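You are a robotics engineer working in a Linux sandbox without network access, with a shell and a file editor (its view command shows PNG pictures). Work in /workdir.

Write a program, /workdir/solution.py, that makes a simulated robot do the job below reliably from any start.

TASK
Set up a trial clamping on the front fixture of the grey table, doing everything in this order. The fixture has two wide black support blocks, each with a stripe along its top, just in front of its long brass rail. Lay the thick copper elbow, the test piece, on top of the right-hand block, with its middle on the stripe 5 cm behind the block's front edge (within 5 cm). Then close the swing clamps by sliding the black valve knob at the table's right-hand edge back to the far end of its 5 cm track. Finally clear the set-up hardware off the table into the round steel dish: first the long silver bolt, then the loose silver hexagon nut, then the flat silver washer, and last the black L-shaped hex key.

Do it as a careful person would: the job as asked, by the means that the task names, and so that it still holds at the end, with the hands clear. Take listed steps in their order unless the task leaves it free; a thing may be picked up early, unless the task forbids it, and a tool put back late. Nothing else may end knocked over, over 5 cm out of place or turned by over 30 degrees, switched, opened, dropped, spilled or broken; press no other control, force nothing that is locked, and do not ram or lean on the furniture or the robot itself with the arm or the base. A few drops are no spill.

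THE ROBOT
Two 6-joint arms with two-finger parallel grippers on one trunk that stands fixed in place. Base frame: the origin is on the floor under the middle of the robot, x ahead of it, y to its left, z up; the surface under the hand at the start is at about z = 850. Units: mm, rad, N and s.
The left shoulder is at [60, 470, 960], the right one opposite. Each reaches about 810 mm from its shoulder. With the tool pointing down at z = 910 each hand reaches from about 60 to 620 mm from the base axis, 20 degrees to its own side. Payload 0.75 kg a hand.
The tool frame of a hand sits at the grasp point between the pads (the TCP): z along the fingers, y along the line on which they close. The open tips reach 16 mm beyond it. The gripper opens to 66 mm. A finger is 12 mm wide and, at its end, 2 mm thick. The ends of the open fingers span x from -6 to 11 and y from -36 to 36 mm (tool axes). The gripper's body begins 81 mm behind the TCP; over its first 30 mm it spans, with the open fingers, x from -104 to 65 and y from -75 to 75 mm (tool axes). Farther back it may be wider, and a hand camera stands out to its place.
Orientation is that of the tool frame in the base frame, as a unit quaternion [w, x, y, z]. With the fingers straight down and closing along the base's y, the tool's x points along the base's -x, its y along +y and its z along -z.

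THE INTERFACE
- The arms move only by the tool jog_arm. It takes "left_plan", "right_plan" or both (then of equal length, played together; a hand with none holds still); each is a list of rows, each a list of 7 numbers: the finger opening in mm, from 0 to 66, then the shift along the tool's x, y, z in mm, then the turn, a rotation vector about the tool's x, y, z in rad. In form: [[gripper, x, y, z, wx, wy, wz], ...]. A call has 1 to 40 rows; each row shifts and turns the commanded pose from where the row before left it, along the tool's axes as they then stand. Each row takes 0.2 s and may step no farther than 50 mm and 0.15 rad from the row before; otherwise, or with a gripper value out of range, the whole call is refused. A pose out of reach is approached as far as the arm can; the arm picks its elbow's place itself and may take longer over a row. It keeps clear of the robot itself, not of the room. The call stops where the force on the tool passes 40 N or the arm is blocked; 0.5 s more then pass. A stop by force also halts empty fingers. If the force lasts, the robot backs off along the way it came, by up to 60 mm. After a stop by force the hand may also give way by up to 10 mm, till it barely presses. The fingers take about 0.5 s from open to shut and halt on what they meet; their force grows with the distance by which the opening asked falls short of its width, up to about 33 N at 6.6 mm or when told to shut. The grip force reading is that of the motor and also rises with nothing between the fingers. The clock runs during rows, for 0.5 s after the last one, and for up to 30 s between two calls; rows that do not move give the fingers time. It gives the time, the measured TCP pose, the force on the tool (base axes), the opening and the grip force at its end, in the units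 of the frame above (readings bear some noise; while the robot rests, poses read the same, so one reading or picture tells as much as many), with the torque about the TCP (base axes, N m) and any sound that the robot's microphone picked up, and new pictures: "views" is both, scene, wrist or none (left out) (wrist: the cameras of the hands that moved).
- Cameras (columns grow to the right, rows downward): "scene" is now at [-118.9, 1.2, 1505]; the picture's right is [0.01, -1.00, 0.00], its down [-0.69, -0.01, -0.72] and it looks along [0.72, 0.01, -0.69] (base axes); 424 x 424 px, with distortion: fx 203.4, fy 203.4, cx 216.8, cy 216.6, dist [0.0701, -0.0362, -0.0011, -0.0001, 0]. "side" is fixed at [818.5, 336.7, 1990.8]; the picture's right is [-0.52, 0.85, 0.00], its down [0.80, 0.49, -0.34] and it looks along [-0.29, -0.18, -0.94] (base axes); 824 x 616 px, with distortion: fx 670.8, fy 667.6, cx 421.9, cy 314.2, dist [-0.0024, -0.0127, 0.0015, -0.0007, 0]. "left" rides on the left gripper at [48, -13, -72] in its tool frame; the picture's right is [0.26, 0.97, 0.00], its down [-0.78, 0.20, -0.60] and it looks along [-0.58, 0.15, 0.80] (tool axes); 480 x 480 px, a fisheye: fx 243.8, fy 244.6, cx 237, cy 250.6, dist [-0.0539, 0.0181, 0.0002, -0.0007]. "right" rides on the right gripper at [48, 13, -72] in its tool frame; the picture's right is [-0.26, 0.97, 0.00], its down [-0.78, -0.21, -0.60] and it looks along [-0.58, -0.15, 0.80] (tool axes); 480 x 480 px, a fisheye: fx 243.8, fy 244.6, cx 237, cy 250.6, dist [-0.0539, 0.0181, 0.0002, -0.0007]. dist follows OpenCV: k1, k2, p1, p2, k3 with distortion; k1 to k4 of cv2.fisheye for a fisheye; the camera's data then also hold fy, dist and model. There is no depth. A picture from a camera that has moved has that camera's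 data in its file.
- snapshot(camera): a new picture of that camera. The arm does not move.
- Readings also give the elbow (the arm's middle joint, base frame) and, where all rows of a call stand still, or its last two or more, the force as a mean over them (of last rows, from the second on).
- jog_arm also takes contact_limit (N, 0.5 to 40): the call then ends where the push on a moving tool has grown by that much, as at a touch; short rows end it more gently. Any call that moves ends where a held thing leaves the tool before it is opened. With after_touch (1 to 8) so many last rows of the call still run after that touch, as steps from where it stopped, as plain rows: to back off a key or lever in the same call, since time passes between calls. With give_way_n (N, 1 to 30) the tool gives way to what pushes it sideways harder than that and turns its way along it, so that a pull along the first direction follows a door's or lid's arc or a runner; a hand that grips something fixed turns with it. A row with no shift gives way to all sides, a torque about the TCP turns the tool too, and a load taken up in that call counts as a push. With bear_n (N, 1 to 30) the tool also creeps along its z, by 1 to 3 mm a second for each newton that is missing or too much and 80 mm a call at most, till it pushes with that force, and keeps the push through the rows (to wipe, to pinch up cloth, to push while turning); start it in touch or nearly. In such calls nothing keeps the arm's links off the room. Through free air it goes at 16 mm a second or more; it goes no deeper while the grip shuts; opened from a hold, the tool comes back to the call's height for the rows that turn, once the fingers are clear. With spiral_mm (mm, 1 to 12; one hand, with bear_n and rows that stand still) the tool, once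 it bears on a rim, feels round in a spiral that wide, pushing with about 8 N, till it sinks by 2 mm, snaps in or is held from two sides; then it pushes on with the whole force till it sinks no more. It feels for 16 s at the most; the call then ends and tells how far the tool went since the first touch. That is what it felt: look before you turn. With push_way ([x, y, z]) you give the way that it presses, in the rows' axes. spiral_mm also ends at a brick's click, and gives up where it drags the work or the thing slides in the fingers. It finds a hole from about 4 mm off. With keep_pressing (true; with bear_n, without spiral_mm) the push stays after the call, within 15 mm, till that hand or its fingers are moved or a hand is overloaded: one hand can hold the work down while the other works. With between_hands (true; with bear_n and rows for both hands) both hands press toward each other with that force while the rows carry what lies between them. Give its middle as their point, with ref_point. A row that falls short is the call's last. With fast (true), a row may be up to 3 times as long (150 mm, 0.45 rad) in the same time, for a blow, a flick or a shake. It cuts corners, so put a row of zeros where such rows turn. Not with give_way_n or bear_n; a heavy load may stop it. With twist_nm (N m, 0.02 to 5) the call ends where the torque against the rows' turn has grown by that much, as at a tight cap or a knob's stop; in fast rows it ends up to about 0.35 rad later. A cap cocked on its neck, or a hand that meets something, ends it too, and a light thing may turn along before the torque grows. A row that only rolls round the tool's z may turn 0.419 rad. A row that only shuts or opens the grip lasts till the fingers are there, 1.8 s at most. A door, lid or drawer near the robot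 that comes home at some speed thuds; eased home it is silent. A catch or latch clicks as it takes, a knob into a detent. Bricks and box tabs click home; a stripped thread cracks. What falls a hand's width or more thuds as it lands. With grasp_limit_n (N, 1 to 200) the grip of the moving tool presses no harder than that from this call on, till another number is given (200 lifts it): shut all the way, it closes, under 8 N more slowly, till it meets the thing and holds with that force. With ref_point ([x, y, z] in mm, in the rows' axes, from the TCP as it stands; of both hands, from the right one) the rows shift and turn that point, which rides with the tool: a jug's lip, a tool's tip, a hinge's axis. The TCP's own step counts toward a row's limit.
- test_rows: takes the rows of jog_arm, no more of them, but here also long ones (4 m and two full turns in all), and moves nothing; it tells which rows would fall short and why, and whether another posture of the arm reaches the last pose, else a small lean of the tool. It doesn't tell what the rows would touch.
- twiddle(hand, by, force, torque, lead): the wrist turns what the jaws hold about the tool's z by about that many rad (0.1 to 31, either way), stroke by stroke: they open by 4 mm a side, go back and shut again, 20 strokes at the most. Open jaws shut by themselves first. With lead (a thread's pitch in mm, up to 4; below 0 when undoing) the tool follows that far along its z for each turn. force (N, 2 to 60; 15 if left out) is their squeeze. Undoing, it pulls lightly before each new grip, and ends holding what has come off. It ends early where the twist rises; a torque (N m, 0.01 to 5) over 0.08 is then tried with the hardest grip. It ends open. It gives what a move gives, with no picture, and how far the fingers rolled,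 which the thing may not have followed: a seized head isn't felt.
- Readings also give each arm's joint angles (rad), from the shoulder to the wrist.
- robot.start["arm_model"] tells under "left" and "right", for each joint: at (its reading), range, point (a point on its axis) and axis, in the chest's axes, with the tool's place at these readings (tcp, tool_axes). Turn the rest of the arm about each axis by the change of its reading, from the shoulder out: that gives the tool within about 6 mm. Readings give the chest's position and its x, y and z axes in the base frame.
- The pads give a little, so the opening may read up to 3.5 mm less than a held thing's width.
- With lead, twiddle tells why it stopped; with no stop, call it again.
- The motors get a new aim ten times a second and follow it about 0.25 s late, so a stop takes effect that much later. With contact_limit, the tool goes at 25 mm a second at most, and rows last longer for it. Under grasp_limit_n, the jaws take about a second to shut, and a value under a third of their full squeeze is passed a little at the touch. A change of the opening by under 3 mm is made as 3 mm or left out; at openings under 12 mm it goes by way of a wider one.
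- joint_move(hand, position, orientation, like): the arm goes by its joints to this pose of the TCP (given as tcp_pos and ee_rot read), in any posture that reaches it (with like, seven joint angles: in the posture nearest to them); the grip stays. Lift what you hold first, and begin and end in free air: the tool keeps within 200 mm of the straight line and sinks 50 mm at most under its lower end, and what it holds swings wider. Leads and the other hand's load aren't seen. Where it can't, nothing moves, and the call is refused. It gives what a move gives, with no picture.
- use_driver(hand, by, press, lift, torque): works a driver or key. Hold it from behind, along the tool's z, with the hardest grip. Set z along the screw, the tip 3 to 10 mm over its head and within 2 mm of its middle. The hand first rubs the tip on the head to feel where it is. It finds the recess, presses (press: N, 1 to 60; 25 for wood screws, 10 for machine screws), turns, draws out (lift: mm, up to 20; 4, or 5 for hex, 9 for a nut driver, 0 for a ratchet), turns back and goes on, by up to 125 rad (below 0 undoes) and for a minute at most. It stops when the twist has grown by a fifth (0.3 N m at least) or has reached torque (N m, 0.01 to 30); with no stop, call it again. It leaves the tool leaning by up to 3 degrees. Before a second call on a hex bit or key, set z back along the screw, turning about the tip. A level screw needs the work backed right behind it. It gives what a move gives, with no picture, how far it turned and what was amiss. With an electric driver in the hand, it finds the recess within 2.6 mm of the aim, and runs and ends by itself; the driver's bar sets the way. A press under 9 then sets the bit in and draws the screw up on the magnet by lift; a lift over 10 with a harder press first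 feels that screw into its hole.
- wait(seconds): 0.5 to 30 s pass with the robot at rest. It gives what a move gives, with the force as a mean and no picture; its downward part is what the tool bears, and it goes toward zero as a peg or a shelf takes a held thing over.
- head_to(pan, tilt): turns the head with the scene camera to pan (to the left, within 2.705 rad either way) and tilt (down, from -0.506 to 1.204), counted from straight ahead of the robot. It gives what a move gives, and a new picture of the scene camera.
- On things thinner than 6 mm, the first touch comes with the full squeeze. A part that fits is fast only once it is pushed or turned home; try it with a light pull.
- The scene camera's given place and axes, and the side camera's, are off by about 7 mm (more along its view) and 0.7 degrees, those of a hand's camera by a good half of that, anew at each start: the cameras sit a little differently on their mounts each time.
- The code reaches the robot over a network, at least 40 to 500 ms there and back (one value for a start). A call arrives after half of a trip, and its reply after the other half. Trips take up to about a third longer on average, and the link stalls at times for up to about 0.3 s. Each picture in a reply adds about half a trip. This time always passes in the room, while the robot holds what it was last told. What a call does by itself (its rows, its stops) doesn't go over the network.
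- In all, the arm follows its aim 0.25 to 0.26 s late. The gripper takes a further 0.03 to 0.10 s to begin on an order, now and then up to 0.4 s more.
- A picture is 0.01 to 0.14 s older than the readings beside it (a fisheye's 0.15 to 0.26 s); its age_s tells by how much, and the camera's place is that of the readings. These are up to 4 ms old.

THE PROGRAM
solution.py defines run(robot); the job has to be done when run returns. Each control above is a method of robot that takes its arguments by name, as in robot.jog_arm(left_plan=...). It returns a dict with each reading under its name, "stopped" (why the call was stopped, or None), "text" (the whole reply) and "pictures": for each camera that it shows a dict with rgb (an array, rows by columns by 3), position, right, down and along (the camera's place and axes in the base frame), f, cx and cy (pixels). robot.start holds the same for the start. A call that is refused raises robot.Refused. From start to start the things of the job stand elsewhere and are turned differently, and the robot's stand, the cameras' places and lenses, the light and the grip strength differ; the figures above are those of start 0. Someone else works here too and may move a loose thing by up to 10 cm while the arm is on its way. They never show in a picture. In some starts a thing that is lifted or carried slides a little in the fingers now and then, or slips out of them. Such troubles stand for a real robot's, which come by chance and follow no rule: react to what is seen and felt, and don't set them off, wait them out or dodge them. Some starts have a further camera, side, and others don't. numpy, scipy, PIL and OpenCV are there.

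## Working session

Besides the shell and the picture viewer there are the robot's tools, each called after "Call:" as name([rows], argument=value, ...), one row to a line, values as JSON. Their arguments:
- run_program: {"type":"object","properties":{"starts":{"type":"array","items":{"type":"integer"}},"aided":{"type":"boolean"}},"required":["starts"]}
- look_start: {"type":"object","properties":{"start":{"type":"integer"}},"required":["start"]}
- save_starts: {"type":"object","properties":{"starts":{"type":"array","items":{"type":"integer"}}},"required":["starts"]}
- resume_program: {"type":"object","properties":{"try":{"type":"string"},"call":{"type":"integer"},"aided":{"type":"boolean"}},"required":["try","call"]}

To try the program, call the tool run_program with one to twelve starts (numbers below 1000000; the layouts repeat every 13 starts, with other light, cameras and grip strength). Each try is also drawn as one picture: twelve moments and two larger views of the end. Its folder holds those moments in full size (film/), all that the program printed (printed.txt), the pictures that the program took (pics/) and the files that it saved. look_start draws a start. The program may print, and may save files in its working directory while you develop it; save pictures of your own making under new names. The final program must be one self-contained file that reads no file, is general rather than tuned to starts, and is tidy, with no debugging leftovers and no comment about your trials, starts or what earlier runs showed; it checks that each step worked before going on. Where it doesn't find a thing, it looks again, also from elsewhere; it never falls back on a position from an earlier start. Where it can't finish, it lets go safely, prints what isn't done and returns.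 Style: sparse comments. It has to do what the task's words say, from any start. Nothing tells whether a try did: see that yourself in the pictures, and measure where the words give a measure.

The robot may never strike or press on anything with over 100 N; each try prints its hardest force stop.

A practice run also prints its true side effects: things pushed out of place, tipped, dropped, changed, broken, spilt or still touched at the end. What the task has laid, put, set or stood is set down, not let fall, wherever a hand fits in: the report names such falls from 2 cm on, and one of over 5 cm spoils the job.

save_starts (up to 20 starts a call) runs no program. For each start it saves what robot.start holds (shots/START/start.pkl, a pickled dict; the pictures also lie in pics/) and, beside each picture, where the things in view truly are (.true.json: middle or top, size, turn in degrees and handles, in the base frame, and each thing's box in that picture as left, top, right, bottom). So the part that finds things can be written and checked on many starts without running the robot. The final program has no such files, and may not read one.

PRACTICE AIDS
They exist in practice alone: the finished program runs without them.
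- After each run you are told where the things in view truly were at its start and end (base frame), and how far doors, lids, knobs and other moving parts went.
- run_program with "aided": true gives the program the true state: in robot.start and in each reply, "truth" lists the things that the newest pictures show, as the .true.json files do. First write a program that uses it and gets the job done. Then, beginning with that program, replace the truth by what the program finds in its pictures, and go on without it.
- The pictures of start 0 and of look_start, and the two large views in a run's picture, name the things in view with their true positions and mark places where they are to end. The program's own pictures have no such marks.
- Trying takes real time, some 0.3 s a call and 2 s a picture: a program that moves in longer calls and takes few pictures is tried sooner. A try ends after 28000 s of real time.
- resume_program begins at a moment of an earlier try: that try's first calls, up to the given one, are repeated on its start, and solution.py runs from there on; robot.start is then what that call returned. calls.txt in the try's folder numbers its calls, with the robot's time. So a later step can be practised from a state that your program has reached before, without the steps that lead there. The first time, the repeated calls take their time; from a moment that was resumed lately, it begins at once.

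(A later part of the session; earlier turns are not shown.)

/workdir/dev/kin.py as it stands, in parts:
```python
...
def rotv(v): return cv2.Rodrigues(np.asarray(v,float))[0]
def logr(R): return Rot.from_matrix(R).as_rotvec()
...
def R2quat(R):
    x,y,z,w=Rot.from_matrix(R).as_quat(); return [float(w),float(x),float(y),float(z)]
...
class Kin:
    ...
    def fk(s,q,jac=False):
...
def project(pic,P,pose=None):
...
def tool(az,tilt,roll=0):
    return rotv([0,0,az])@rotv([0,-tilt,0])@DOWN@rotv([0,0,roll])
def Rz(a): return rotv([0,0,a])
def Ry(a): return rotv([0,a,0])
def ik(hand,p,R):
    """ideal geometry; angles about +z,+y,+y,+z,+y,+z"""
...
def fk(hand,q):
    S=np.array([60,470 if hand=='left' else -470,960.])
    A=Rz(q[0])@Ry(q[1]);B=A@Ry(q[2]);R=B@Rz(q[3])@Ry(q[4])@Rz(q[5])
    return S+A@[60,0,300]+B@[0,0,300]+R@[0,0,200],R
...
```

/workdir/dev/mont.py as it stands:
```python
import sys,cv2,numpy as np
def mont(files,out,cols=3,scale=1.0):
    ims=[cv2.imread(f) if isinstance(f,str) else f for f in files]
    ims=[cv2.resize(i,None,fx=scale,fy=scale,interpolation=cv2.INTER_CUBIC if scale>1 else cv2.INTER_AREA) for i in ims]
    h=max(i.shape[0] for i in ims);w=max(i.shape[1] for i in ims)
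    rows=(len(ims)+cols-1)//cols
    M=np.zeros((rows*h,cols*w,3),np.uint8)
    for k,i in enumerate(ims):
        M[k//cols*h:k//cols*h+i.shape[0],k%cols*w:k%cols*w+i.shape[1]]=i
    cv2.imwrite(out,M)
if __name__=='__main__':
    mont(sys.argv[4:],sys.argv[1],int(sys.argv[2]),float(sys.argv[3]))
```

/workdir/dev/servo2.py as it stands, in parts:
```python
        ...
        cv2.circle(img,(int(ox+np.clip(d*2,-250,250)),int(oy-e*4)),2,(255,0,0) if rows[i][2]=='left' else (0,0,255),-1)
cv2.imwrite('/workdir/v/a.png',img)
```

```bash
mkdir -p /workdir/src; cd /workdir; cat > src/p1_geom.py <<'E'
"""Trial clamping: lay the elbow on the block, close the clamps, clear the hardware into the dish.

All planning is done in the table's frame (mm): origin at the front right corner of its top,
x to the back, y to the left, z up. Hand pictures are aligned with a map of the table top that
is built during the run, which tells where the soft arms truly are.
"""
import itertools

import cv2
import numpy as np
from scipy.optimize import least_squares
from scipy.spatial.transform import Rotation

UP = np.array([0.0, 0.0, 1.0])
DOWN = np.diag([-1.0, 1.0, -1.0])


class Trouble(Exception):
    """A step that cannot be carried out as planned."""


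# ---------------------------------------------------------------- geometry

def rot(v):
    return Rotation.from_rotvec(v).as_matrix()


def rotvec(R):
    return Rotation.from_matrix(R).as_rotvec()


def rz(a):
    return rot(np.multiply.outer(a, UP))


def ry(a):
    return rot(np.multiply.outer(a, [0.0, 1.0, 0.0]))


def frame(p=(0, 0, 0), R=np.eye(3)):
    T = np.zeros(np.broadcast_shapes(np.shape(p)[:-1], np.shape(R)[:-2]) + (4, 4))
    T[..., :3, :3], T[..., :3, 3], T[..., 3, 3] = R, p, 1
    return T


def apply(T, pts):
    return np.asarray(pts, float) @ np.swapaxes(T[..., :3, :3], -1, -2) + T[..., None, :3, 3]


def shifted(T, d):
    T = T.copy()
    T[..., :3, 3] += d
    return T


def blend(A, B, s):
    """Poses at the fractions s of the straight way from A to B."""
    s = np.asarray(s, float)[..., None]
    return frame(A[:3, 3] + s * (B[:3, 3] - A[:3, 3]), A[:3, :3] @ rot(s * rotvec(A[:3, :3].T @ B[:3, :3])))


def gap(A, B):
    return np.linalg.norm(A[:3, 3] - B[:3, 3]), np.linalg.norm(rotvec(A[:3, :3].T @ B[:3, :3]))


def pointing(heading, lean):
    """Tool orientation with the fingers down, swung by lean towards the heading."""
    return rz(heading) @ ry(-np.asarray(lean)) @ DOWN


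def corners(*spans):
    return np.array(list(itertools.product(*spans)), float)


def circle(r, z=0.0, n=24):
    a = np.arange(n) * 2 * np.pi / n
    return np.c_[r * np.cos(a), r * np.sin(a), np.full(n, z)]
E
cat > src/p2_view.py <<'E'


# ---------------------------------------------------------------- pictures

# One finger in the tool frame, y counted outwards from its gripping face.
FINGER = np.array([[7.6, 0, 16], [-2.5, 0, 16], [7.6, 1.5, 16], [-2.5, 1.5, 16], [18, 6, -38], [19, 22, -38],
                   [-29, 8, -54], [-29, 28, -54], [27, 6, -50], [27, 26, -50], [27, 7, -58], [27, 27, -58],
                   [20, 9, -70], [20, 32, -70], [-29, 9, -70], [-29, 32, -70]], float)


def on_finger(pts, side, opening):
    return np.asarray(pts, float) * [1, side, 1] + [0, side * opening / 2, 0]


def blur(img, sigma):
    return cv2.GaussianBlur(img, (0, 0), sigma)


class Grid:
    """A level raster; rows run along x and columns along y."""

    def __init__(self, x0, x1, y0, y1, res, z=0.0):
        self.origin, self.res, self.z = np.array([x0, y0], float), res, z
        x, y = np.meshgrid(np.arange(x0, x1, res), np.arange(y0, y1, res), indexing="ij")
        self.pts = np.dstack([x, y, np.full(x.shape, z)]).astype(np.float32)

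    @classmethod
    def around(cls, xy, reach, res, z=0.0):
        return cls(xy[0] - reach, xy[0] + reach, xy[1] - reach, xy[1] + reach, res, z)


class View:
    """A picture together with the pose of its camera."""

    def __init__(self, pic, base):
        self.pic = pic
        u, _, v = np.linalg.svd(np.array([pic["right"], pic["down"], pic["along"]], float).T)
        self.pose = base @ frame(pic["position"], u @ v)
        self.rgb = np.asarray(pic["rgb"], np.float32)
        self.grey = np.log(self.rgb.mean(2) + 12)
        self.free = np.ones(self.grey.shape, np.uint8)
        self.hand = None

    @property
    def eye(self):
        return self.pose[:3, 3]

    def pixels(self, pts, pose=None):
        pose = self.pose if pose is None else pose
        x, y, z = np.moveaxis((pts - pose[:3, 3]) @ pose[:3, :3], -1, 0)
        pic, k = self.pic, self.pic["dist"]
        if pic["model"] == "fisheye":
            r = np.hypot(x, y) + 1e-6
            a = np.arctan2(r, z)
            s = a * a
            scale = a * (1 + s * (k[0] + s * (k[1] + s * (k[2] + s * k[3])))) / r
            x, y, seen = x * scale, y * scale, a < 1.08
        else:
            x, y = x / np.maximum(z, 1), y / np.maximum(z, 1)
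            s = x * x + y * y
            scale, seen = 1 + s * (k[0] + s * (k[1] + s * k[4])), s < 2.0
            x, y = (x * scale + 2 * k[2] * x * y + k[3] * (s + 2 * x * x),
                    y * scale + 2 * k[3] * x * y + k[2] * (s + 2 * y * y))
        return np.stack([pic["f"] * x + pic["cx"], pic["fy"] * y + pic["cy"]], -1), seen

    def sample(self, img, pts, pose=None):
        uv = self.pixels(pts, pose)[0].astype(np.float32)
        return cv2.remap(img, uv[..., 0], uv[..., 1], cv2.INTER_LINEAR, borderMode=cv2.BORDER_REPLICATE)

    def flat(self, pts, img=None, free=None):
        """The picture at a raster of points, and which of them it shows."""
        uv, seen = self.pixels(pts)
        u, v = uv[..., 0].astype(np.float32), uv[..., 1].astype(np.float32)
        seen = seen & (cv2.remap(self.free if free is None else free, u, v, cv2.INTER_NEAREST) > 0)
        return cv2.remap(self.grey if img is None else img, u, v, cv2.INTER_LINEAR), seen

    def cover(self, mask, pts, margin=3):
        """Blanks the outline of a convex body in mask."""
        s = np.linspace(0, 1, 7)[:, None, None, None]
        uv, seen = self.pixels((s * pts + (1 - s) * pts[:, None]).reshape(-1, 3))
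        if seen.any():
            hull = cv2.convexHull(np.clip(uv, -500, 1500).astype(np.int32))
            cv2.fillConvexPoly(mask, hull, 0)
            cv2.polylines(mask, [hull], True, 0, 2 * margin)

    def hide_hand(self, tool, opening):
        for side in (-1, 1):
            for part in (FINGER[:8], FINGER[4:]):
                self.cover(self.free, apply(tool, on_finger(part, side, opening)), 4)
        self.free[int(0.88 * len(self.free)):] = 0

    def footprint(self, pts):
        """How many mm of a level surface one pixel covers at these points."""
        d = np.linalg.norm(pts - self.eye, axis=-1)
        return d / self.pic["f"] * np.sqrt(d / np.maximum(self.eye[2] - pts[..., 2], 1))
E
cat > src/p3_map.py <<'E'


# ---------------------------------------------------------------- map of the table top

class TableMap:
    """The stains of the table top at three scales, merged from the views so far."""

    SCALES = (6.0, 3.0, 1.5)
    AREA = (0, 312, 0, 1215)

    def __init__(self):
        self.grids = [Grid(*self.AREA, res) for res in self.SCALES]
        self.total = [np.zeros(g.pts.shape[:2], np.float32) for g in self.grids]
        self.weight = [np.zeros(g.pts.shape[:2], np.float32) for g in self.grids]

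    @staticmethod
    def pattern(view, pts, res, free):
        """Band-passed top view with even contrast, and how far each cell can be trusted."""
        size = view.footprint(pts)
        img, seen = view.flat(pts, blur(view.grey, float(np.clip(0.4 * res / size.min(), 0.4, 6))), free)
        steep = view.eye[2] / np.linalg.norm(pts - view.eye, axis=-1)
        on_top = (pts[..., 0] > 8) & (pts[..., 1] > 8) & (pts[..., 0] < 303) & (pts[..., 1] < 1205)
        mask = (seen & on_top & (steep > 0.35)).astype(np.float32)

        def mean(a, sigma):
            return blur(a * mask, sigma) / (blur(mask, sigma) + 1e-4)

        band = mean(img, 0.9) - mean(img, 3.5)
        band /= np.sqrt(mean(band * band, 4) + 0.012 ** 2)
        inner = np.clip(2.5 * blur(mask, 2) - 1.5, 0, 1) * mask
        return band * mask, (inner / (1 + (size / res) ** 2)).astype(np.float32)

    def add(self, view, free):
        for g, total, weight in zip(self.grids, self.total, self.weight):
            band, trust = self.pattern(view, g.pts, g.res, free)
            total += band * trust ** 2
            weight += trust ** 2

    def reference(self, level, view):
        g = self.grids[level]
        middle = view.eye[1] + view.eye[2] * view.pose[1, 2]
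        reach = 1.9 * view.eye[2] + 40
        cols = slice(*np.clip((np.array([middle - reach, middle + reach]) / g.res).astype(int), 0, None))
        weight = self.weight[level][:, cols]
        return g.pts[:, cols], self.total[level][:, cols] / (weight + 1e-6), np.sqrt(np.minimum(weight, 1))

    def slide(self, view, free, reach):
        """Moves the camera level with the table to where its picture fits best."""
        res = self.SCALES[0]
        pts, ref, known = self.reference(0, view)
        n = int(reach / res) + 1
        x0, y0 = pts[0, 0, :2] - n * res
        wide = Grid(x0, x0 + (len(pts) + 2 * n - 0.5) * res, y0, y0 + (pts.shape[1] + 2 * n - 0.5) * res, res)
        band, trust = self.pattern(view, wide.pts, res, free)
        fit = cv2.matchTemplate(band * trust, ref * known, cv2.TM_CCORR)
        view.pose[:2, 3] -= (np.array(np.unravel_index(fit.argmax(), fit.shape)) - n) * res

    def align(self, view, mask_for, reach):
        """Corrects the view's pose; returns the correlation and the area (cm2) it rests on."""
        start = view.pose.copy()
        prior = 1 / np.array([reach] * 3 + [reach / 400] * 3) ** 2
        self.slide(view, mask_for(view), reach)
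        match = area = 0.0
        for level, res in enumerate(self.SCALES):
            pts, ref, known = self.reference(level, view)
            free = mask_for(view)
            for _ in range(12):
                band, trust = self.pattern(view, pts, res, free)
                w = trust * known
                use = w > 0.01
                if use.sum() < 60:
                    return 0.0, 0.0
                gx, gy = (g[use] for g in np.gradient(band, res))
                rx, ry_ = (g[use] for g in np.gradient(ref, res))
                w, a, b, ray = w[use], band[use], ref[use], pts[use] - view.eye

                def motion(gx, gy):
                    g = np.c_[gx, gy, -(gx * ray[:, 0] + gy * ray[:, 1]) / ray[:, 2]]
                    return np.c_[g, np.cross(ray, g)]

                match = np.sum(w * a * b) / np.sqrt(np.sum(w * a * a) * np.sum(w * b * b))
                area = use.sum() * res * res / 100
                w = w / (1 + (a - b) ** 2) / 12
                J, K = motion((gx + rx) / 2, (gy + ry_) / 2), motion(rx, ry_)
                moved = np.r_[view.eye - start[:3, 3], rotvec(view.pose[:3, :3] @ start[:3, :3].T)]
                step = np.linalg.solve(J.T @ (J * w[:, None]) + np.diag(prior), K.T @ (w * (a - b)) - prior * moved)
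                view.pose = frame(view.eye + step[:3], rot(step[3:]) @ view.pose[:3, :3])
                if np.linalg.norm(step * [1, 1, 1, 200, 200, 200]) < 0.06 * res:
                    break
        return match, area
E
cat > dev/common.py <<'E'
import sys,glob,pickle,json,time,os
sys.path.insert(0,'/workdir/dev')
from mont import mont
exec(''.join(open(f).read() for f in sorted(glob.glob('/workdir/src/p*.py'))))
np.set_printoptions(precision=1,suppress=True,linewidth=200)
OFF={0:(0,0),1:(0,50),2:(0,0),3:(-100,500),4:(0,50),5:(0,0),6:(0,100),7:(0,100),8:(0,0),9:(-100,400),10:(0,-400),11:(0,0),12:(0,0)}
def truebase(s):
    dx,dy=OFF[s%13]; return frame([-296.9-dx,304.6-dy,-850])
def truth(s):
    th={}
    for f in glob.glob(f'/workdir/shots/{s%13}/pics/*.true.json'):
        for t in json.load(open(f))['things']:
            if 'centre' in t: th[t['name']]=(apply(truebase(s),[t['centre']])[0],np.radians(t.get('yaw',0)))
    return th
class MapView:
    """offline map posing as a view"""
    def __init__(s):
        s.grey=np.log(cv2.imread('/workdir/dev/map1.png').astype(np.float32).mean(2)+12); s.eye=np.array([150,600,1e5])
    def footprint(s,p): return np.full(p.shape[:2],1.)
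    def flat(s,p,img,free): return cv2.remap(img,1305-p[...,1],605-p[...,0],cv2.INTER_LINEAR),~(((p[...,0]>250)&((p[...,1]<255)|((p[...,1]>875)&(p[...,1]<1035))))|((abs(p[...,0]-127)<18)&(p[...,1]>870)&(p[...,1]<1100)))
def truemap():
    m=TableMap();m.add(MapView(),None);return m
def toolpose(r,h):
    w,x,y,z=r[h+'_ee_rot'];return frame(r[h+'_tcp_pos'],Rotation.from_quat([x,y,z,w]).as_matrix())
def masker(s):
    th=truth(s)
    def f(v):
        m=v.free.copy()
        v.cover(m,np.r_[circle(80,42,12),circle(75,0,12)]+th['screw dish'][0]*[1,1,0])
        for n,r,h in (('copper elbow',38,25),('bolt',34,17),('nut',12,8)): v.cover(m,np.r_[circle(r,h,8),circle(r,0,8)]+th[n][0]*[1,1,0])
        v.cover(m,corners((252,400),(5,100),(0,50)));v.cover(m,corners((255,315),(885,1020),(0,110)))
        return m
    return f
def show(v,g,gamma=1):
    o=v.flat(g.pts,v.rgb)[0][::-1,::-1,::-1];return (255*(o/255)**gamma).astype(np.uint8).copy()
E
cat > dev/reg1.py <<'E'
exec(open('/workdir/dev/common.py').read())
M=truemap();out=[]
for s in (1,3,4,8,10,19):
    log=pickle.load(open(f'/workdir/runs/003_start{s}/log.pkl','rb'));B=truebase(s)
    for i,(n,k,r,c) in enumerate(log):
        if n!='jog_arm' or not r['pictures']: continue
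        h=list(r['pictures'])[0];v=View(r['pictures'][h],B);T=B@toolpose(r,h);v.hide_hand(T,r[h+'_opening'])
        p0=v.pose.copy();t=time.time()
        q=M.align(v,masker(s),45)
        e=np.r_[v.eye-p0[:3,3],np.degrees(rotvec(v.pose[:3,:3]@p0[:3,:3].T))]
        out.append((s,i,h,v.pose,p0,q))
        if s in(1,4): print(s,i,h[0],p0[:3,3].round(),'%.2f %d'%q,e,'%.1f'%(time.time()-t))
pickle.dump(out,open('/workdir/dev/reg1.pkl','wb'))
print(np.sort([o[5][0] for o in out]).round(2)*100)
E
python3 dev/reg1.py
```

```text
1 5 l [ 27. 616. 226.] 0.84 1323 [ 1.  -1.6  0.   2.1 -0.7 -0.5] 0.2
1 7 l [ 24. 612. 204.] 0.85 1268 [ 4.  -0.3 -0.2  1.8 -1.1 -0.6] 0.1
1 10 l [144. 417. 271.] 0.84 1156 [ 0.6 -2.6 -0.5  2.1 -0.7 -0.2] 0.1
1 15 l [ 37. 581. 224.] 0.86 1322 [ 1.3 -0.8 -1.2  2.2 -0.2 -0.7] 0.1
1 17 l [ 37. 585. 209.] 0.87 1217 [-1.  -2.3 -1.6  2.9  0.1 -1.2] 0.1
1 18 l [ 38. 582. 244.] 0.86 1372 [  0.7  -0.3 -10.3   2.1  -0.5  -0.7] 0.1
1 20 l [ 86. 411. 169.] 0.71 584 [-0.4 -2.6 -0.4  1.6 -1.5 -0.8] 0.2
1 25 l [ 73. 406. 184.] 0.79 991 [ 1.3 -2.  -2.8  2.3 -0.6 -0.8] 0.1
1 27 l [ 66. 411. 154.] 0.78 869 [ 2.7 -3.9  1.   2.3 -1.2 -1.2] 0.1
1 30 l [ 14. 493. 174.] 0.80 780 [ 0.6 -3.  -1.6  1.9 -1.4 -0.9] 0.1
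1 33 l [ 13. 492. 191.] 0.80 820 [ -0.8  -2.3 -11.1   1.8  -1.5  -0.9] 0.1
1 35 l [ 17. 593. 194.] 0.82 1052 [ 0.6  0.2 -3.1  2.1  0.  -0.9] 0.1
1 37 l [ 14. 596. 170.] 0.80 926 [-1.3 -1.   0.   1.7 -0.9 -1.4] 0.1
1 41 r [ 71.   4. 255.] 0.77 768 [-2.2 -1.   4.4  2.6  1.3  0.1] 0.1
1 43 r [ 70.   9. 233.] 0.77 647 [-1.6 -0.9  5.   2.4  1.5  1. ] 0.1
1 46 r [  6. 250. 209.] 0.72 843 [-0.8 -2.2  3.6  1.8  2.   0.6] 0.1
1 51 r [145.  50. 251.] 0.75 520 [-1.3 -2.4  7.5  2.5  0.9  0.5] 0.1
1 53 r [146.  46. 230.] 0.16 363 [-18.4 -17.8 -12.5  -0.1   1.1  -1.5] 0.2
1 54 r [142.  46. 289.] 0.74 556 [-0.8 -2.5 -5.9  2.4  1.   0.6] 0.1
1 56 r [169. 155. 168.] 0.86 262 [-0.1 -3.3  8.6  2.7  1.   0.2] 0.1
1 61 r [  9. 273. 146.] 0.73 884 [ 0.9 -2.4  7.4  2.   1.6 -0.4] 0.1
1 63 r [ 13. 267. 121.] 0.70 774 [ 1.9  0.1 13.6  2.4  1.4 -0.4] 0.1
1 66 r [132.  27. 173.] 0.79 684 [-1.9 -1.5  2.4  2.5  1.2 -0.3] 0.2
1 69 r [132.  27. 191.] 0.79 754 [-1.8 -0.9 -7.   2.6  1.1 -0.2] 0.1
1 71 r [140. 178. 148.] 0.80 513 [-0.3 -2.4  4.5  2.3  1.4  0.2] 0.1
1 73 r [142. 181. 129.] 0.79 412 [-3.1 -2.7  4.4  2.3  1.4 -0.6] 0.1
4 5 l [178. 638. 285.] 0.90 1376 [-2.9 -4.5  7.  -0.3 -3.2  1.8] 0.1
4 7 l [177. 636. 256.] 0.91 1309 [-2.8 -6.8  8.2  0.1 -3.8  1.1] 0.1
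4 10 l [ 14. 604. 295.] 0.81 1359 [-8.7  0.8  4.5 -2.  -2.9  1.8] 0.1
4 15 l [102. 405. 274.] 0.81 1336 [-10.7  -3.8   6.7  -2.4  -2.5   2. ] 0.1
4 17 l [ 97. 409. 265.] 0.81 1262 [-8.1 -2.   1.  -2.8 -2.5  2. ] 0.1
4 18 l [ 97. 408. 316.] 0.81 1419 [-11.4  -2.9  -3.1  -2.5  -2.4   2. ] 0.1
4 20 l [ 34. 354. 160.] 0.74 663 [-11.5  -7.9   8.3  -3.1  -1.5   1.2] 0.1
4 25 l [102. 673. 199.] 0.91 1038 [-7.5  2.6  3.4 -1.3 -3.   1.8] 0.1
4 27 l [104. 665. 180.] 0.90 956 [-7.2  3.7  2.3 -1.8 -2.9  1.9] 0.1
4 30 l [-11. 713. 168.] 0.83 974 [-9.6  3.3  4.4 -0.9 -3.2  2.1] 0.1
4 33 l [-12. 713. 189.] 0.83 1011 [-9.5  2.7 -5.4 -0.9 -3.2  2.2] 0.1
4 35 l [136. 552. 187.] 0.87 959 [-9.7 -2.8  3.9 -1.5 -3.2  1.8] 0.1
4 37 l [142. 548. 166.] 0.88 833 [-8.7 -1.7  4.1 -1.  -3.4  2.2] 0.1
4 41 r [ 53.  56. 288.] 0.80 1524 [10.7 -1.2 -4.3  0.2  2.   4.7] 0.1
4 43 r [ 49.  56. 268.] 0.80 1345 [12.5 -2.2 -6.2  0.6  2.3  4.3] 0.1
4 46 r [108.  76. 255.] 0.87 659 [ 5.6  5.2 -2.3 -0.2  1.8  4.8] 0.1
4 51 r [-18. 129. 213.] 0.80 654 [11.5 -6.4 -4.7 -0.7  0.8  4.6] 0.1
4 53 r [-19. 129. 198.] 0.80 605 [10.9 -7.4 -5.8 -1.   1.   5. ] 0.1
4 54 r [-19. 131. 233.] 0.79 696 [ 12.2  -7.3 -13.3  -0.5   0.7   4.5] 0.1
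4 56 r [113.  86. 192.] 0.84 361 [  6.3 -10.8  -3.2   0.3   1.    4.6] 0.1
4 61 r [102.  78. 188.] 0.81 812 [11.3 -1.6 -4.8 -0.3  2.   4.6] 0.1
4 63 r [101.  80. 157.] 0.81 561 [13.8 -0.8  1.9  0.   1.7  4.3] 0.1
4 66 r [ 90.  50. 182.] 0.87 402 [10.  -6.8 -4.6  0.4  1.9  4.5] 0.1
4 69 r [ 90.  50. 201.] 0.87 414 [  9.5  -7.4 -13.5   0.5   1.9   4.5] 0.1
4 71 r [ 58.  20. 166.] 0.86 331 [12.1 -3.2 -5.4 -0.7  1.5  4.3] 0.1
4 73 r [ 52.  15. 146.] 0.83 310 [12.1  0.1 -1.5 -0.5  1.3  3.9] 0.1
[10. 16. 70. 71. 72. 72. 73. 74. 74. 74. 75. 75. 75. 75. 75. 76. 77. 77. 77. 77. 77. 77. 77. 77. 78. 78. 78. 78. 78. 78. 78. 79. 79. 79. 79. 79. 79. 79. 79. 79. 79. 79. 79. 80. 80. 80. 80. 80. 80.
 80. 80. 80. 80. 81. 81. 81. 81. 81. 81. 81. 81. 81. 81. 81. 81. 81. 81. 82. 82. 82. 82. 82. 82. 82. 82. 83. 83. 83. 83. 83. 83. 83. 83. 83. 83. 83. 84. 84. 84. 84. 84. 84. 84. 84. 85. 85. 85. 85.
 85. 85. 85. 86. 86. 86. 86. 86. 86. 86. 87. 87. 87. 87. 87. 87. 87. 87. 88. 88. 88. 88. 88. 88. 89. 89. 90. 90. 90. 90. 90. 91. 91. 91.]
```

```bash
cd /workdir; cat dev/kin.py > solution.py; cat >> solution.py <<'E'

import pickle
def run(robot):
    log=[('start',None,robot.start,None)]
    cmd={}
    def call(n,**k):
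        r=getattr(robot,n)(**k)
        log.append((n,k,r,dict(cmd)))
        if r['stopped']: print(n,r['stopped'])
        return r
    def jm(h,p,R):
        cmd[h]=(np.array(p,float),R)
        return call('joint_move',hand=h,position=list(map(float,p)),orientation=R2quat(R))
    def jog(h,p,R,g,step=30,views='none',still=0,**kw):
        p0,R0=cmd[h];w=logr(R0.T@R);p=np.array(p,float)
        n=int(max(np.linalg.norm(p-p0)/step,np.linalg.norm(w)/.14))+1
        rows=[];Rc=R0
        for i in range(n):
            rows.append([g,*map(float,Rc.T@(p-p0)/n),*map(float,w/n)]);Rc=Rc@rotv(w/n)
        cmd[h]=(p,R)
        return call('jog_arm',**{h+'_plan':rows+[[g,0,0,0,0,0,0]]*still},views=views,**kw)
    jm('right',[230,-560,1120],tool(-.5,0))
    h='left';R=tool(-.4,0)
    jm(h,[450,300,1000],R)
    for p in ([450,300,950],[450,300,1000],[450,300,950],[450,330,950],[450,300,950],[480,300,950],[450,300,950]):
        jog(h,p,R,66,views='wrist'); call('snapshot',camera=h)
    for a in (.3,0,-.3,0):
        jog(h,p,R@Rz(a),66,still=1); call('snapshot',camera=h)
    for a in (.3,0,-.3,0):
        jog(h,p,R@Ry(a),66,still=1); call('snapshot',camera=h)
    for a in (.3,0,-.3,0):
        jog(h,p,R@rotv([a,0,0]),66,still=1); call('snapshot',camera=h)
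    for z in (900,880,872,868,864,860,856,852,848,870,900):
        r=jog(h,[450,300,z],R,40,10,still=1); call('snapshot',camera=h);print(z,r['left_tcp_pos'],r['left_ft_force'])
    jog(h,[450,300,1000],R,66)
    for p,R in (([520,270,1080],tool(-.35,.3)),([600,250,1080],tool(-.35,.5)),([600,320,1080],tool(-.1,.5)),([690,235,1030],tool(-.35,.8)),([725,220,990],tool(-.35,.85)),([520,470,1080],tool(0,.3)),([450,650,1050],tool(.3,.2))):
        jm(h,p,R); call('snapshot',camera=h)
    jm(h,[230,560,1120],tool(.5,0))
    h='right'
    for p,R in (([480,-200,1030],tool(.4,.1)),([540,-280,990],tool(.2,.3)),([560,-180,990],tool(.4,.4)),([540,-248,940],tool(0,.5)),([560,0,1060],tool(.6,.8)),([400,20,1000],tool(.9,.5))):
        jm(h,p,R); call('snapshot',camera=h)
    pickle.dump(log,open('log.pkl','wb'))
E
```

```text
(no output)
```

Call:
run_program(starts=[13])

```text
start 13: the program ran to its end; ended at 68 s after 90 calls; force stops 0; side effects: none; picture: runs/004_start13/film.png
truly, at the start (base frame, mm): copper elbow middle [339.0, 358.0, 862.0], turned 177.0 degrees; front fixture top [745.0, 355.0, 940.0], turned -90.0 degrees; clamp slide valve middle [599.0, -248.0, 884.0], slid to 0.0 (shut 0.0, open 50.0); bolt middle [333.0, -216.0, 859.0], turned -52.0 degrees; screw dish middle [406.0, 55.0, 871.0], turned 6.0 degrees; nut middle [483.0, -70.0, 854.0], turned 89.0 degrees; washer middle [344.0, 180.0, 851.0], turned 143.0 degrees; hex key middle [429.0, 214.0, 852.0], turned -163.0 degrees; screw middle [388.0, 71.0, 867.0], turned 22.0 degrees; screw middle [390.0, 53.0, 867.0], turned 14.0 degrees; screw middle [425.0, 57.0, 867.0], turned 18.0 degrees; screw middle [428.0, 39.0, 867.0], turned 10.0 degrees
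truly, at the end (base frame, mm): copper elbow middle [339.0, 358.0, 862.0], turned 177.0 degrees; front fixture top [745.0, 355.0, 940.0], turned -90.0 degrees; clamp slide valve middle [599.0, -248.0, 884.0], slid to 0.0 (shut 0.0, open 50.0); bolt middle [333.0, -216.0, 859.0], turned -52.0 degrees; screw dish middle [406.0, 55.0, 871.0], turned 6.0 degrees; nut middle [483.0, -70.0, 854.0], turned 89.0 degrees; washer middle [344.0, 180.0, 851.0], turned 143.0 degrees; hex key middle [429.0, 214.0, 852.0], turned -163.0 degrees; screw middle [393.0, 36.0, 867.0], turned 6.0 degrees; screw middle [428.0, 39.0, 867.0], turned 10.0 degrees; screw middle [390.0, 53.0, 867.0], turned 14.0 degrees; screw middle [425.0, 57.0, 867.0], turned 18.0 degrees; screw middle [388.0, 71.0, 867.0], turned 22.0 degrees; screw middle [424.0, 75.0, 867.0], turned 26.0 degrees; marker pen middle [423.0, 706.0, 859.0], turned -90.0 degrees
truly, parts that move: clamp slide valve slides from 0 (shut) to 50 (open) mm: 0 at the start, 0 to 0 on the way, 0 at the end; front inner swing clamp turns from -3 (shut) to 78 (open) degrees: 78 at the start, 78 to 78 on the way, 78 at the end; front outer swing clamp turns from -3 (shut) to 78 (open) degrees: 78 at the start, 78 to 78 on the way, 78 at the end; drive cabinet fan turns from 0 (shut) to 360 (open) degrees: -0 at the start, -0 to -0 on the way, -0 at the end
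900 [448.9, 299.7, 899.3] [1.1, -0.3, 5.9]
880 [448.0, 299.9, 878.5] [0.6, -1.2, 5.4]
872 [448.7, 299.7, 870.7] [1.1, -1.3, 6.2]
868 [449.0, 299.8, 867.8] [2.0, -1.9, 6.4]
864 [449.1, 299.5, 866.5] [2.9, -1.3, 14.5]
860 [449.4, 299.4, 866.3] [1.7, -0.7, 20.9]
856 [449.4, 299.5, 866.2] [0.1, 0.4, 26.2]
852 [449.6, 299.5, 866.1] [-1.8, 1.1, 32.6]
848 [449.9, 299.5, 866.1] [-5.7, 3.5, 39.1]
870 [447.6, 300.5, 866.8] [-12.2, 4.8, 1.0]
900 [443.9, 302.5, 879.1] [-0.5, 0.5, -8.6]
```

```bash
cd /workdir; cat > dev/reg2.py <<'E'
exec(open('/workdir/dev/common.py').read())
M=truemap();out=[]
s=13
log=pickle.load(open(f'/workdir/runs/004_start{s}/log.pkl','rb'));B=truebase(s)
for i,(n,k,r,c) in enumerate(log):
    h=k and (k.get('hand') or k.get('camera') or 'left')
    if n!='snapshot': last=r
    if i==0 or not r['pictures']: continue
    v=View(r['pictures'][h],B);T=B@toolpose(last,h);v.hide_hand(T,last[h+'_opening'])
    p0=v.pose.copy();t=time.time()
    q=M.align(v,masker(s),45)
    D=v.pose@np.linalg.inv(p0)
    e=np.r_[v.eye-p0[:3,3],np.degrees(rotvec(D[:3,:3])),apply(D,[T[:3,3]])[0]-T[:3,3]]
    out.append((s,i,h,v.pose,p0,q))
    print(i,n[:3],h[0],T[:3,3].round(),'%.2f %d'%q,e)
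pickle.dump(out,open('/workdir/dev/reg2.pkl','wb'))
E
python3 dev/reg2.py
```

```text
3 jog l [152. 603. 100.] 0.84 996 [ 3.5  2.4 13.3  1.6  1.4  3.3  2.   7.3 12. ]
4 sna l [152. 603. 100.] 0.84 964 [3.9 2.3 6.5 1.6 1.4 3.3 2.4 7.1 5.2]
5 jog l [151. 604. 130.] 0.85 1062 [ 2.3  2.6 -7.9  1.6  1.   3.3  1.1  7.3 -8.8]
6 sna l [151. 604. 130.] 0.86 1102 [ 3.   2.6  0.2  1.8  1.4  3.3  1.3  7.5 -1. ]
7 jog l [152. 604. 100.] 0.85 988 [ 4.   2.1 10.7  1.9  2.   3.3  1.7  7.4  9. ]
8 sna l [152. 604. 100.] 0.84 946 [3.4 2.5 3.4 1.7 1.5 3.3 1.7 7.4 2. ]
9 jog l [151. 633.  84.] 0.86 886 [ 2.8 -5.6  5.   1.6  1.1  3.2  1.5 -1.   4. ]
10 sna l [151. 633.  84.] 0.86 869 [3.2 1.2 1.7 1.7 1.5 3.2 1.4 6.  0.4]
11 jog l [151. 608.  95.] 0.85 903 [ 3.7  9.2 -1.2  1.8  1.9  3.4  1.5 14.5 -2.9]
12 sna l [151. 608.  95.] 0.84 912 [ 3.2  3.8  1.2  1.7  1.5  3.3  1.4  8.8 -0.2]
13 jog l [179. 605.  94.] 0.85 868 [-3.5  1.8  2.4  1.6  1.3  3.2 -5.1  6.5  1.1]
14 sna l [179. 605.  94.] 0.85 853 [ 1.1  2.6  2.6  1.6  1.4  3.3 -0.5  7.4  1.3]
15 jog l [154. 606.  83.] 0.85 846 [10.4  2.1  0.5  1.8  1.5  3.3  8.5  7.1 -0.8]
16 sna l [154. 606.  83.] 0.84 867 [5.  2.2 1.7 1.7 1.4 3.2 3.3 7.1 0.4]
18 sna l [152. 606.  84.] 0.86 879 [3.5 2.4 1.8 1.7 1.3 3.2 2.7 7.1 0.3]
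20 sna l [152. 605.  84.] 0.84 868 [3.2 2.6 1.8 1.7 1.4 3.2 1.6 7.4 0.6]
22 sna l [152. 606.  84.] 0.83 908 [2.8 2.5 1.2 1.7 1.5 3.2 0.2 7.3 0.3]
24 sna l [151. 606.  84.] 0.84 871 [3.3 2.5 1.6 1.7 1.4 3.2 1.6 7.4 0.4]
26 sna l [150. 606.  95.] 0.87 1102 [4.3 1.8 2.4 2.6 1.  3.  2.5 7.1 2.1]
28 sna l [152. 605.  83.] 0.84 870 [3.5 2.5 1.9 1.8 1.4 3.2 1.7 7.4 0.6]
30 sna l [152. 606.  84.] 0.82 758 [ 2.6  2.7  0.9  0.8  1.8  3.1  1.3  7.1 -1.4]
32 sna l [150. 605.  95.] 0.84 910 [2.6 2.7 1.6 1.6 1.3 3.2 1.1 7.5 0.3]
34 sna l [150. 605.  94.] 0.81 787 [ 2.8  2.5  1.3  2.   2.5  2.6  0.6  6.9 -1.3]
36 sna l [150. 607.  86.] 0.83 884 [3.4 3.2 1.8 1.5 1.5 3.3 1.6 7.8 0.5]
38 sna l [150. 606.  94.] 0.86 939 [3.3 2.2 2.1 1.4 0.1 3.6 2.3 7.4 2.4]
40 sna l [150. 606.  86.] 0.84 891 [3.4 2.5 1.7 1.9 1.3 3.2 1.9 7.6 0.5]
42 sna l [152. 604.  49.] 0.79 627 [3.1 2.5 2.1 1.6 1.4 3.2 1.6 7.3 0.8]
44 sna l [151. 604.  28.] 0.77 492 [2.9 2.5 2.3 1.6 1.3 3.2 1.5 7.2 1.1]
46 sna l [152. 604.  21.] 0.76 438 [3.  2.5 1.9 1.6 1.5 3.2 1.3 7.3 0.6]
48 sna l [152. 604.  18.] 0.75 417 [2.8 2.4 1.6 1.6 1.5 3.2 1.1 7.2 0.2]
50 sna l [152. 604.  16.] 0.76 410 [2.6 2.7 1.8 1.6 1.5 3.2 0.9 7.4 0.5]
52 sna l [152. 604.  16.] 0.75 411 [2.6 2.5 1.9 1.6 1.4 3.2 1.  7.2 0.5]
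54 sna l [152. 604.  16.] 0.75 407 [2.4 2.8 2.  1.6 1.5 3.2 0.8 7.6 0.6]
56 sna l [153. 604.  16.] 0.75 408 [2.1 2.6 2.  1.6 1.4 3.2 0.6 7.3 0.6]
58 sna l [153. 604.  16.] 0.74 410 [2.2 2.5 2.6 1.5 1.5 3.2 0.6 7.2 1.2]
60 sna l [151. 605.  17.] 0.75 413 [3.3 2.6 1.7 1.6 1.4 3.2 1.7 7.3 0.4]
62 sna l [147. 607.  29.] 0.77 504 [ 3.2  2.3  1.2  1.7  1.4  3.2  1.4  7.2 -0. ]
65 sna l [222. 576. 222.] 0.90 1093 [ 0.2  3.1 -1.9  1.   2.3  3.4 -1.8  8.  -4.8]
67 sna l [300. 554. 220.] 0.95 360 [-3.6  1.7  0.8  0.4  2.6  3.4 -5.   6.4 -2.7]
69 sna l [307. 621. 204.] 0.96 273 [ 2.2 -3.  -1.1 -0.1  1.6  2.4  0.7 -0.  -3.2]
71 sna l [391. 543. 168.] 0.00 0 [48. 48.  0.  0.  0. -0. 48. 48.  0.]
73 sna l [426. 528. 127.] 0.00 0 [48. 48.  0. -0.  0. -0. 48. 48.  0.]
75 sna l [229. 773. 213.] 0.91 978 [ 7.8 -1.4  0.3  0.   1.4  3.1  5.6  2.2 -1.3]
77 sna l [157. 955. 184.] 0.90 1012 [ 4.2 -4.   2.4 -0.4  1.8  2.8  0.6 -1.8  0.6]
80 sna r [181. 102. 173.] 0.84 692 [-6.1  1.1  6.5  1.5 -0.4 -3.  -5.2  0.   7.2]
82 sna r [243.  26. 118.] 0.86 290 [-8.   6.6  6.1  1.4 -0.9 -2.6 -7.1  4.9  7.1]
84 sna r [260. 121. 130.] 0.90 423 [-7.7  0.2  5.3  2.2 -0.1 -3.  -6.9 -1.6  5.9]
86 sna r [241.  58.  68.] 0.84 143 [-5.9  6.3  3.9  2.3 -1.4 -2.4 -5.5  4.8  5.2]
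88 sna r [264. 302. 198.] 0.89 481 [-8.4  0.1  4.7  2.9  0.8 -1.8 -7.5 -1.5  5.4]
90 sna r [106. 325. 122.] 0.18 625 [-16.4  17.3  -4.7  -4.2  -2.3  -0.7 -14.   13.3  -5.9]
```

```bash
cd /workdir
cat > dev/fitoff.py <<'E'
exec(open('/workdir/dev/common.py').read())
import kin
def cam(h):
    s=1 if h=='left' else -1
    R=np.array([[.256*s,.967,0],[-.776,.205*s,-.597],[-.577,.153*s,.802]]).T;u,_,v=np.linalg.svd(R)
    return frame([48.3,-12.9*s,-72.7],u@v)
data=pickle.load(open('/workdir/dev/reg2.pkl','rb'))
for h in('left',):
    D=[d for d in data if d[2]==h and d[5][0]>.6 and d[5][1]>300 and d[1]>=18]
    B=truebase(13)
    Q=[]
    for d in D:
        T=np.linalg.inv(B)@d[4]@np.linalg.inv(cam(h));Q.append(kin.ik(h,T[:3,3],T[:3,:3]))
    def res(x):
        o=[]
        for d,q in zip(D,Q):
            T=B@frame(*kin.fk(h,q+x[:6]))@frame(x[6:9],rot(x[9:12]))@cam(h)
            o.append(np.r_[T[:3,3]-d[3][:3,3],200*rotvec(T[:3,:3]@d[3][:3,:3].T)])
        return np.r_[np.ravel(o),x[:6]/.1,x[6:9]/5,x[9:]/.01]
    o=least_squares(res,np.zeros(12),x_scale=[.01]*6+[1]*3+[.01]*3)
    print(np.degrees(o.x[:6]).round(2),o.x[6:9],np.degrees(o.x[9:]).round(2));print(o.fun[:-12].reshape(-1,6)[[0,4,6,8,10,14,-7,-6,-5,-4,-3,-2,-1]])
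    x=o.x
log=pickle.load(open('/workdir/runs/004_start13/log.pkl','rb'))
V={}
for d in data:
    v=View(log[d[1]][2]['pictures'][d[2]],B);v.pose=d[3]
    if d[1] in(67,69,71,73):
        T=np.linalg.inv(B)@d[4]@np.linalg.inv(cam('left'));q=kin.ik('left',T[:3,3],T[:3,:3]);v.pose=B@frame(*kin.fk('left',q+x[:6]))@frame(x[6:9],rot(x[9:12]))@cam('left')
    V[d[1]]=v
pickle.dump({k:(v.pic,v.pose) for k,v in V.items()},open('/workdir/dev/v13.pkl','wb'))
def grid(v,x0,x1,y0,y1,res,z,step=50):
    g=Grid(x0,x1,y0,y1,res,z);o=show(v,g,.7);H,W=o.shape[:2]
    for x in range(-(-x0//step)*step,x1,step):
        r=int(H-1-(x-x0)/res);o[r,::6]=(0,255,0);cv2.putText(o,str(x),(0,r-2),0,.4,(0,0,255))
    for y in range(-(-y0//step)*step,y1,step):
        c=int(W-1-(y-y0)/res);o[::6,c]=(0,255,0);cv2.putText(o,str(y),(c+2,10),0,.4,(0,0,255))
    return o
mont([grid(V[k],350,620,380,700,.6,90) for k in(65,67,69,71,73,75)],'/workdir/v/a.png',3)
E
python3 dev/fitoff.py
```

```text
[-0.2  0.8 -0.7  0.5  1.9 -3.5] [-2.4  6.2 -3. ] [-0.4 -0.1 -0. ]
[[-0.1 -1.7  0.1 -0.2  0.  -0.2]
 [-0.5 -0.5 -1.   0.   0.  -0.2]
 [-0.6 -0.4  1.  -0.1 -0.   0.1]
 [ 0.2  0.1 -0.5 -1.2  0.1 -0. ]
 [-0.6 -1.4  0.7  0.7  0.1 -0.1]
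 [-0.4 -0.4 -0.4 -0.   0.  -0.2]
 [ 0.3 -0.4 -1.1  0.   0.1 -0.3]
 [-0.7 -0.6 -0.2  0.1  0.1 -0.2]
 [-0.4 -0.3  0.4  0.  -0.1 -0.2]
 [ 1.7 -0.9  3.  -0.8 -2.   0. ]
 [ 4.4  0.7 -1.  -1.1 -2.  -0.1]
 [-6.5  4.1  1.3 -0.3  2.1  1. ]
 [-3.5  7.1 -0.4 -0.7  0.5  1.7]]
```

View /workdir/v/a.png

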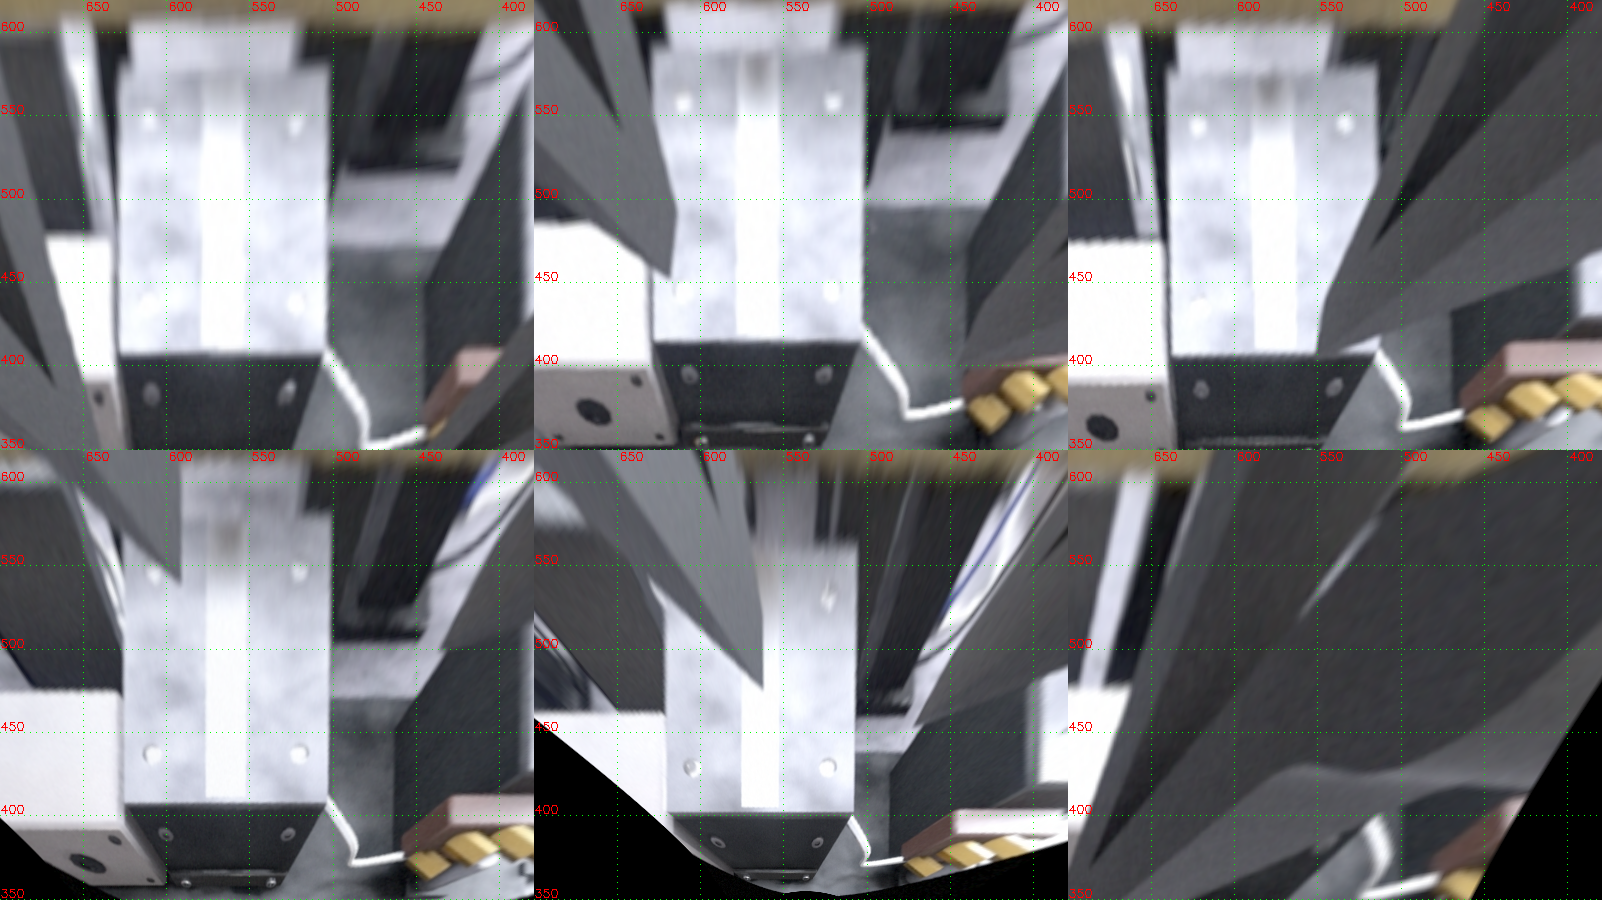

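```bash
cd /workdir; python3 - <<'E'
import sys; sys.path.insert(0,'/workdir/dev')
from kin import *; from mont import mont
import pickle
st=pickle.load(open('shots/0/start.pkl','rb'));poses=pickle.load(open('dev/sideposes.pkl','rb'))
for c in ('side','left','scene','right'):
    print(c,project(st['pictures'][c],[[750,210,940],[750,260,940]]).round(1).tolist())
print(project(st['pictures']['side'],[[750,210,940],[750,260,940]],poses[0]).round(1).tolist())
a=cv2.imread('start0/pics/000_side.png')[400:600,280:540];b=cv2.imread('start0/pics/000_left.png')[320:420,160:290]
mont([cv2.resize(a,None,fx=3,fy=3,interpolation=cv2.INTER_CUBIC),cv2.resize(b,None,fx=6,fy=6,interpolation=cv2.INTER_CUBIC)],'v/a.png',2)
E
```

```text
side [[374.6, 473.3], [402.2, 490.7]]
left [[217.9, 379.9], [238.5, 381.9]]
scene [[177.3, 177.2], [167.2, 177.1]]
right [[404.3, 342.7], [420.3, 336.5]]
[[374.5, 473.2], [402.2, 490.6]]
```

View /workdir/v/a.png

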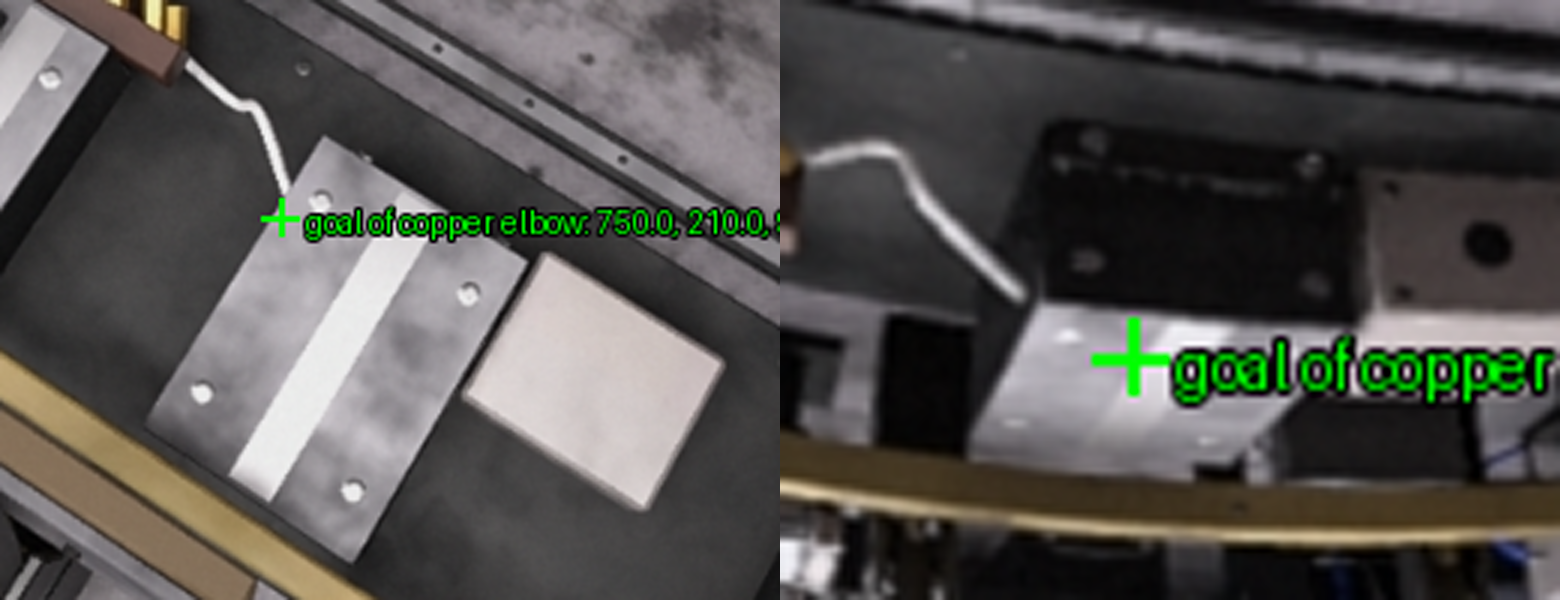

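Call:
look_start(start=10)

```text
t: 0.0
left_tcp_pos: [396.9, 469.2, 1123.4]
left_ee_rot: [-0.005, -0.001, 1.0, 0.0]
left_ft_force: [-0.4, 0.1, 0.2]
left_moment: [0.01, 0.01, -0.01]
left_opening: 66.0
left_gripper_force: 0.2
left_joint angles: [0.002, -0.047, 0.0, 1.415, 0.0, 1.785, 0.002]
left_elbow: [104.9, 470.0, 1263.1]
right_tcp_pos: [316.7, -464.8, 1128.5]
right_ee_rot: [-0.003, 0.0, 1.0, -0.001]
right_ft_force: [0.8, -0.7, 0.9]
right_moment: [-0.02, 0.09, 0.01]
right_opening: 66.0
right_gripper_force: 0.1
right_joint angles: [0.023, -0.311, 0.0, 1.665, -0.002, 1.792, 0.021]
right_elbow: [25.1, -471.0, 1264.0]
chest position: [0.1, 0.2, 959.9]
chest axes: [[1.0, 0.0, 0.0], [0.0, 1.0, 0.0], [0.0, 0.0, 1.0]]
head pan, tilt: [-0.272, 0.784]
pictures: runs/005_start10/pics/000_scene.png, runs/005_start10/pics/000_right.png, runs/005_start10/pics/000_left.png, runs/005_start10/pics/000_side.png
```

```bash
cd /workdir; python3 - <<'E'
import sys; sys.path.insert(0,'/workdir/dev')
from kin import *; from mont import mont
a=cv2.imread('runs/005_start10/pics/000_side.png')[380:600,330:750];b=cv2.imread('runs/005_start10/pics/000_scene.png')[130:240,100:310]
mont([cv2.resize(a,None,fx=2,fy=2,interpolation=cv2.INTER_CUBIC),cv2.resize(b,None,fx=4,fy=4,interpolation=cv2.INTER_CUBIC)],'v/a.png',2)
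E
```

```text
(no output)
```

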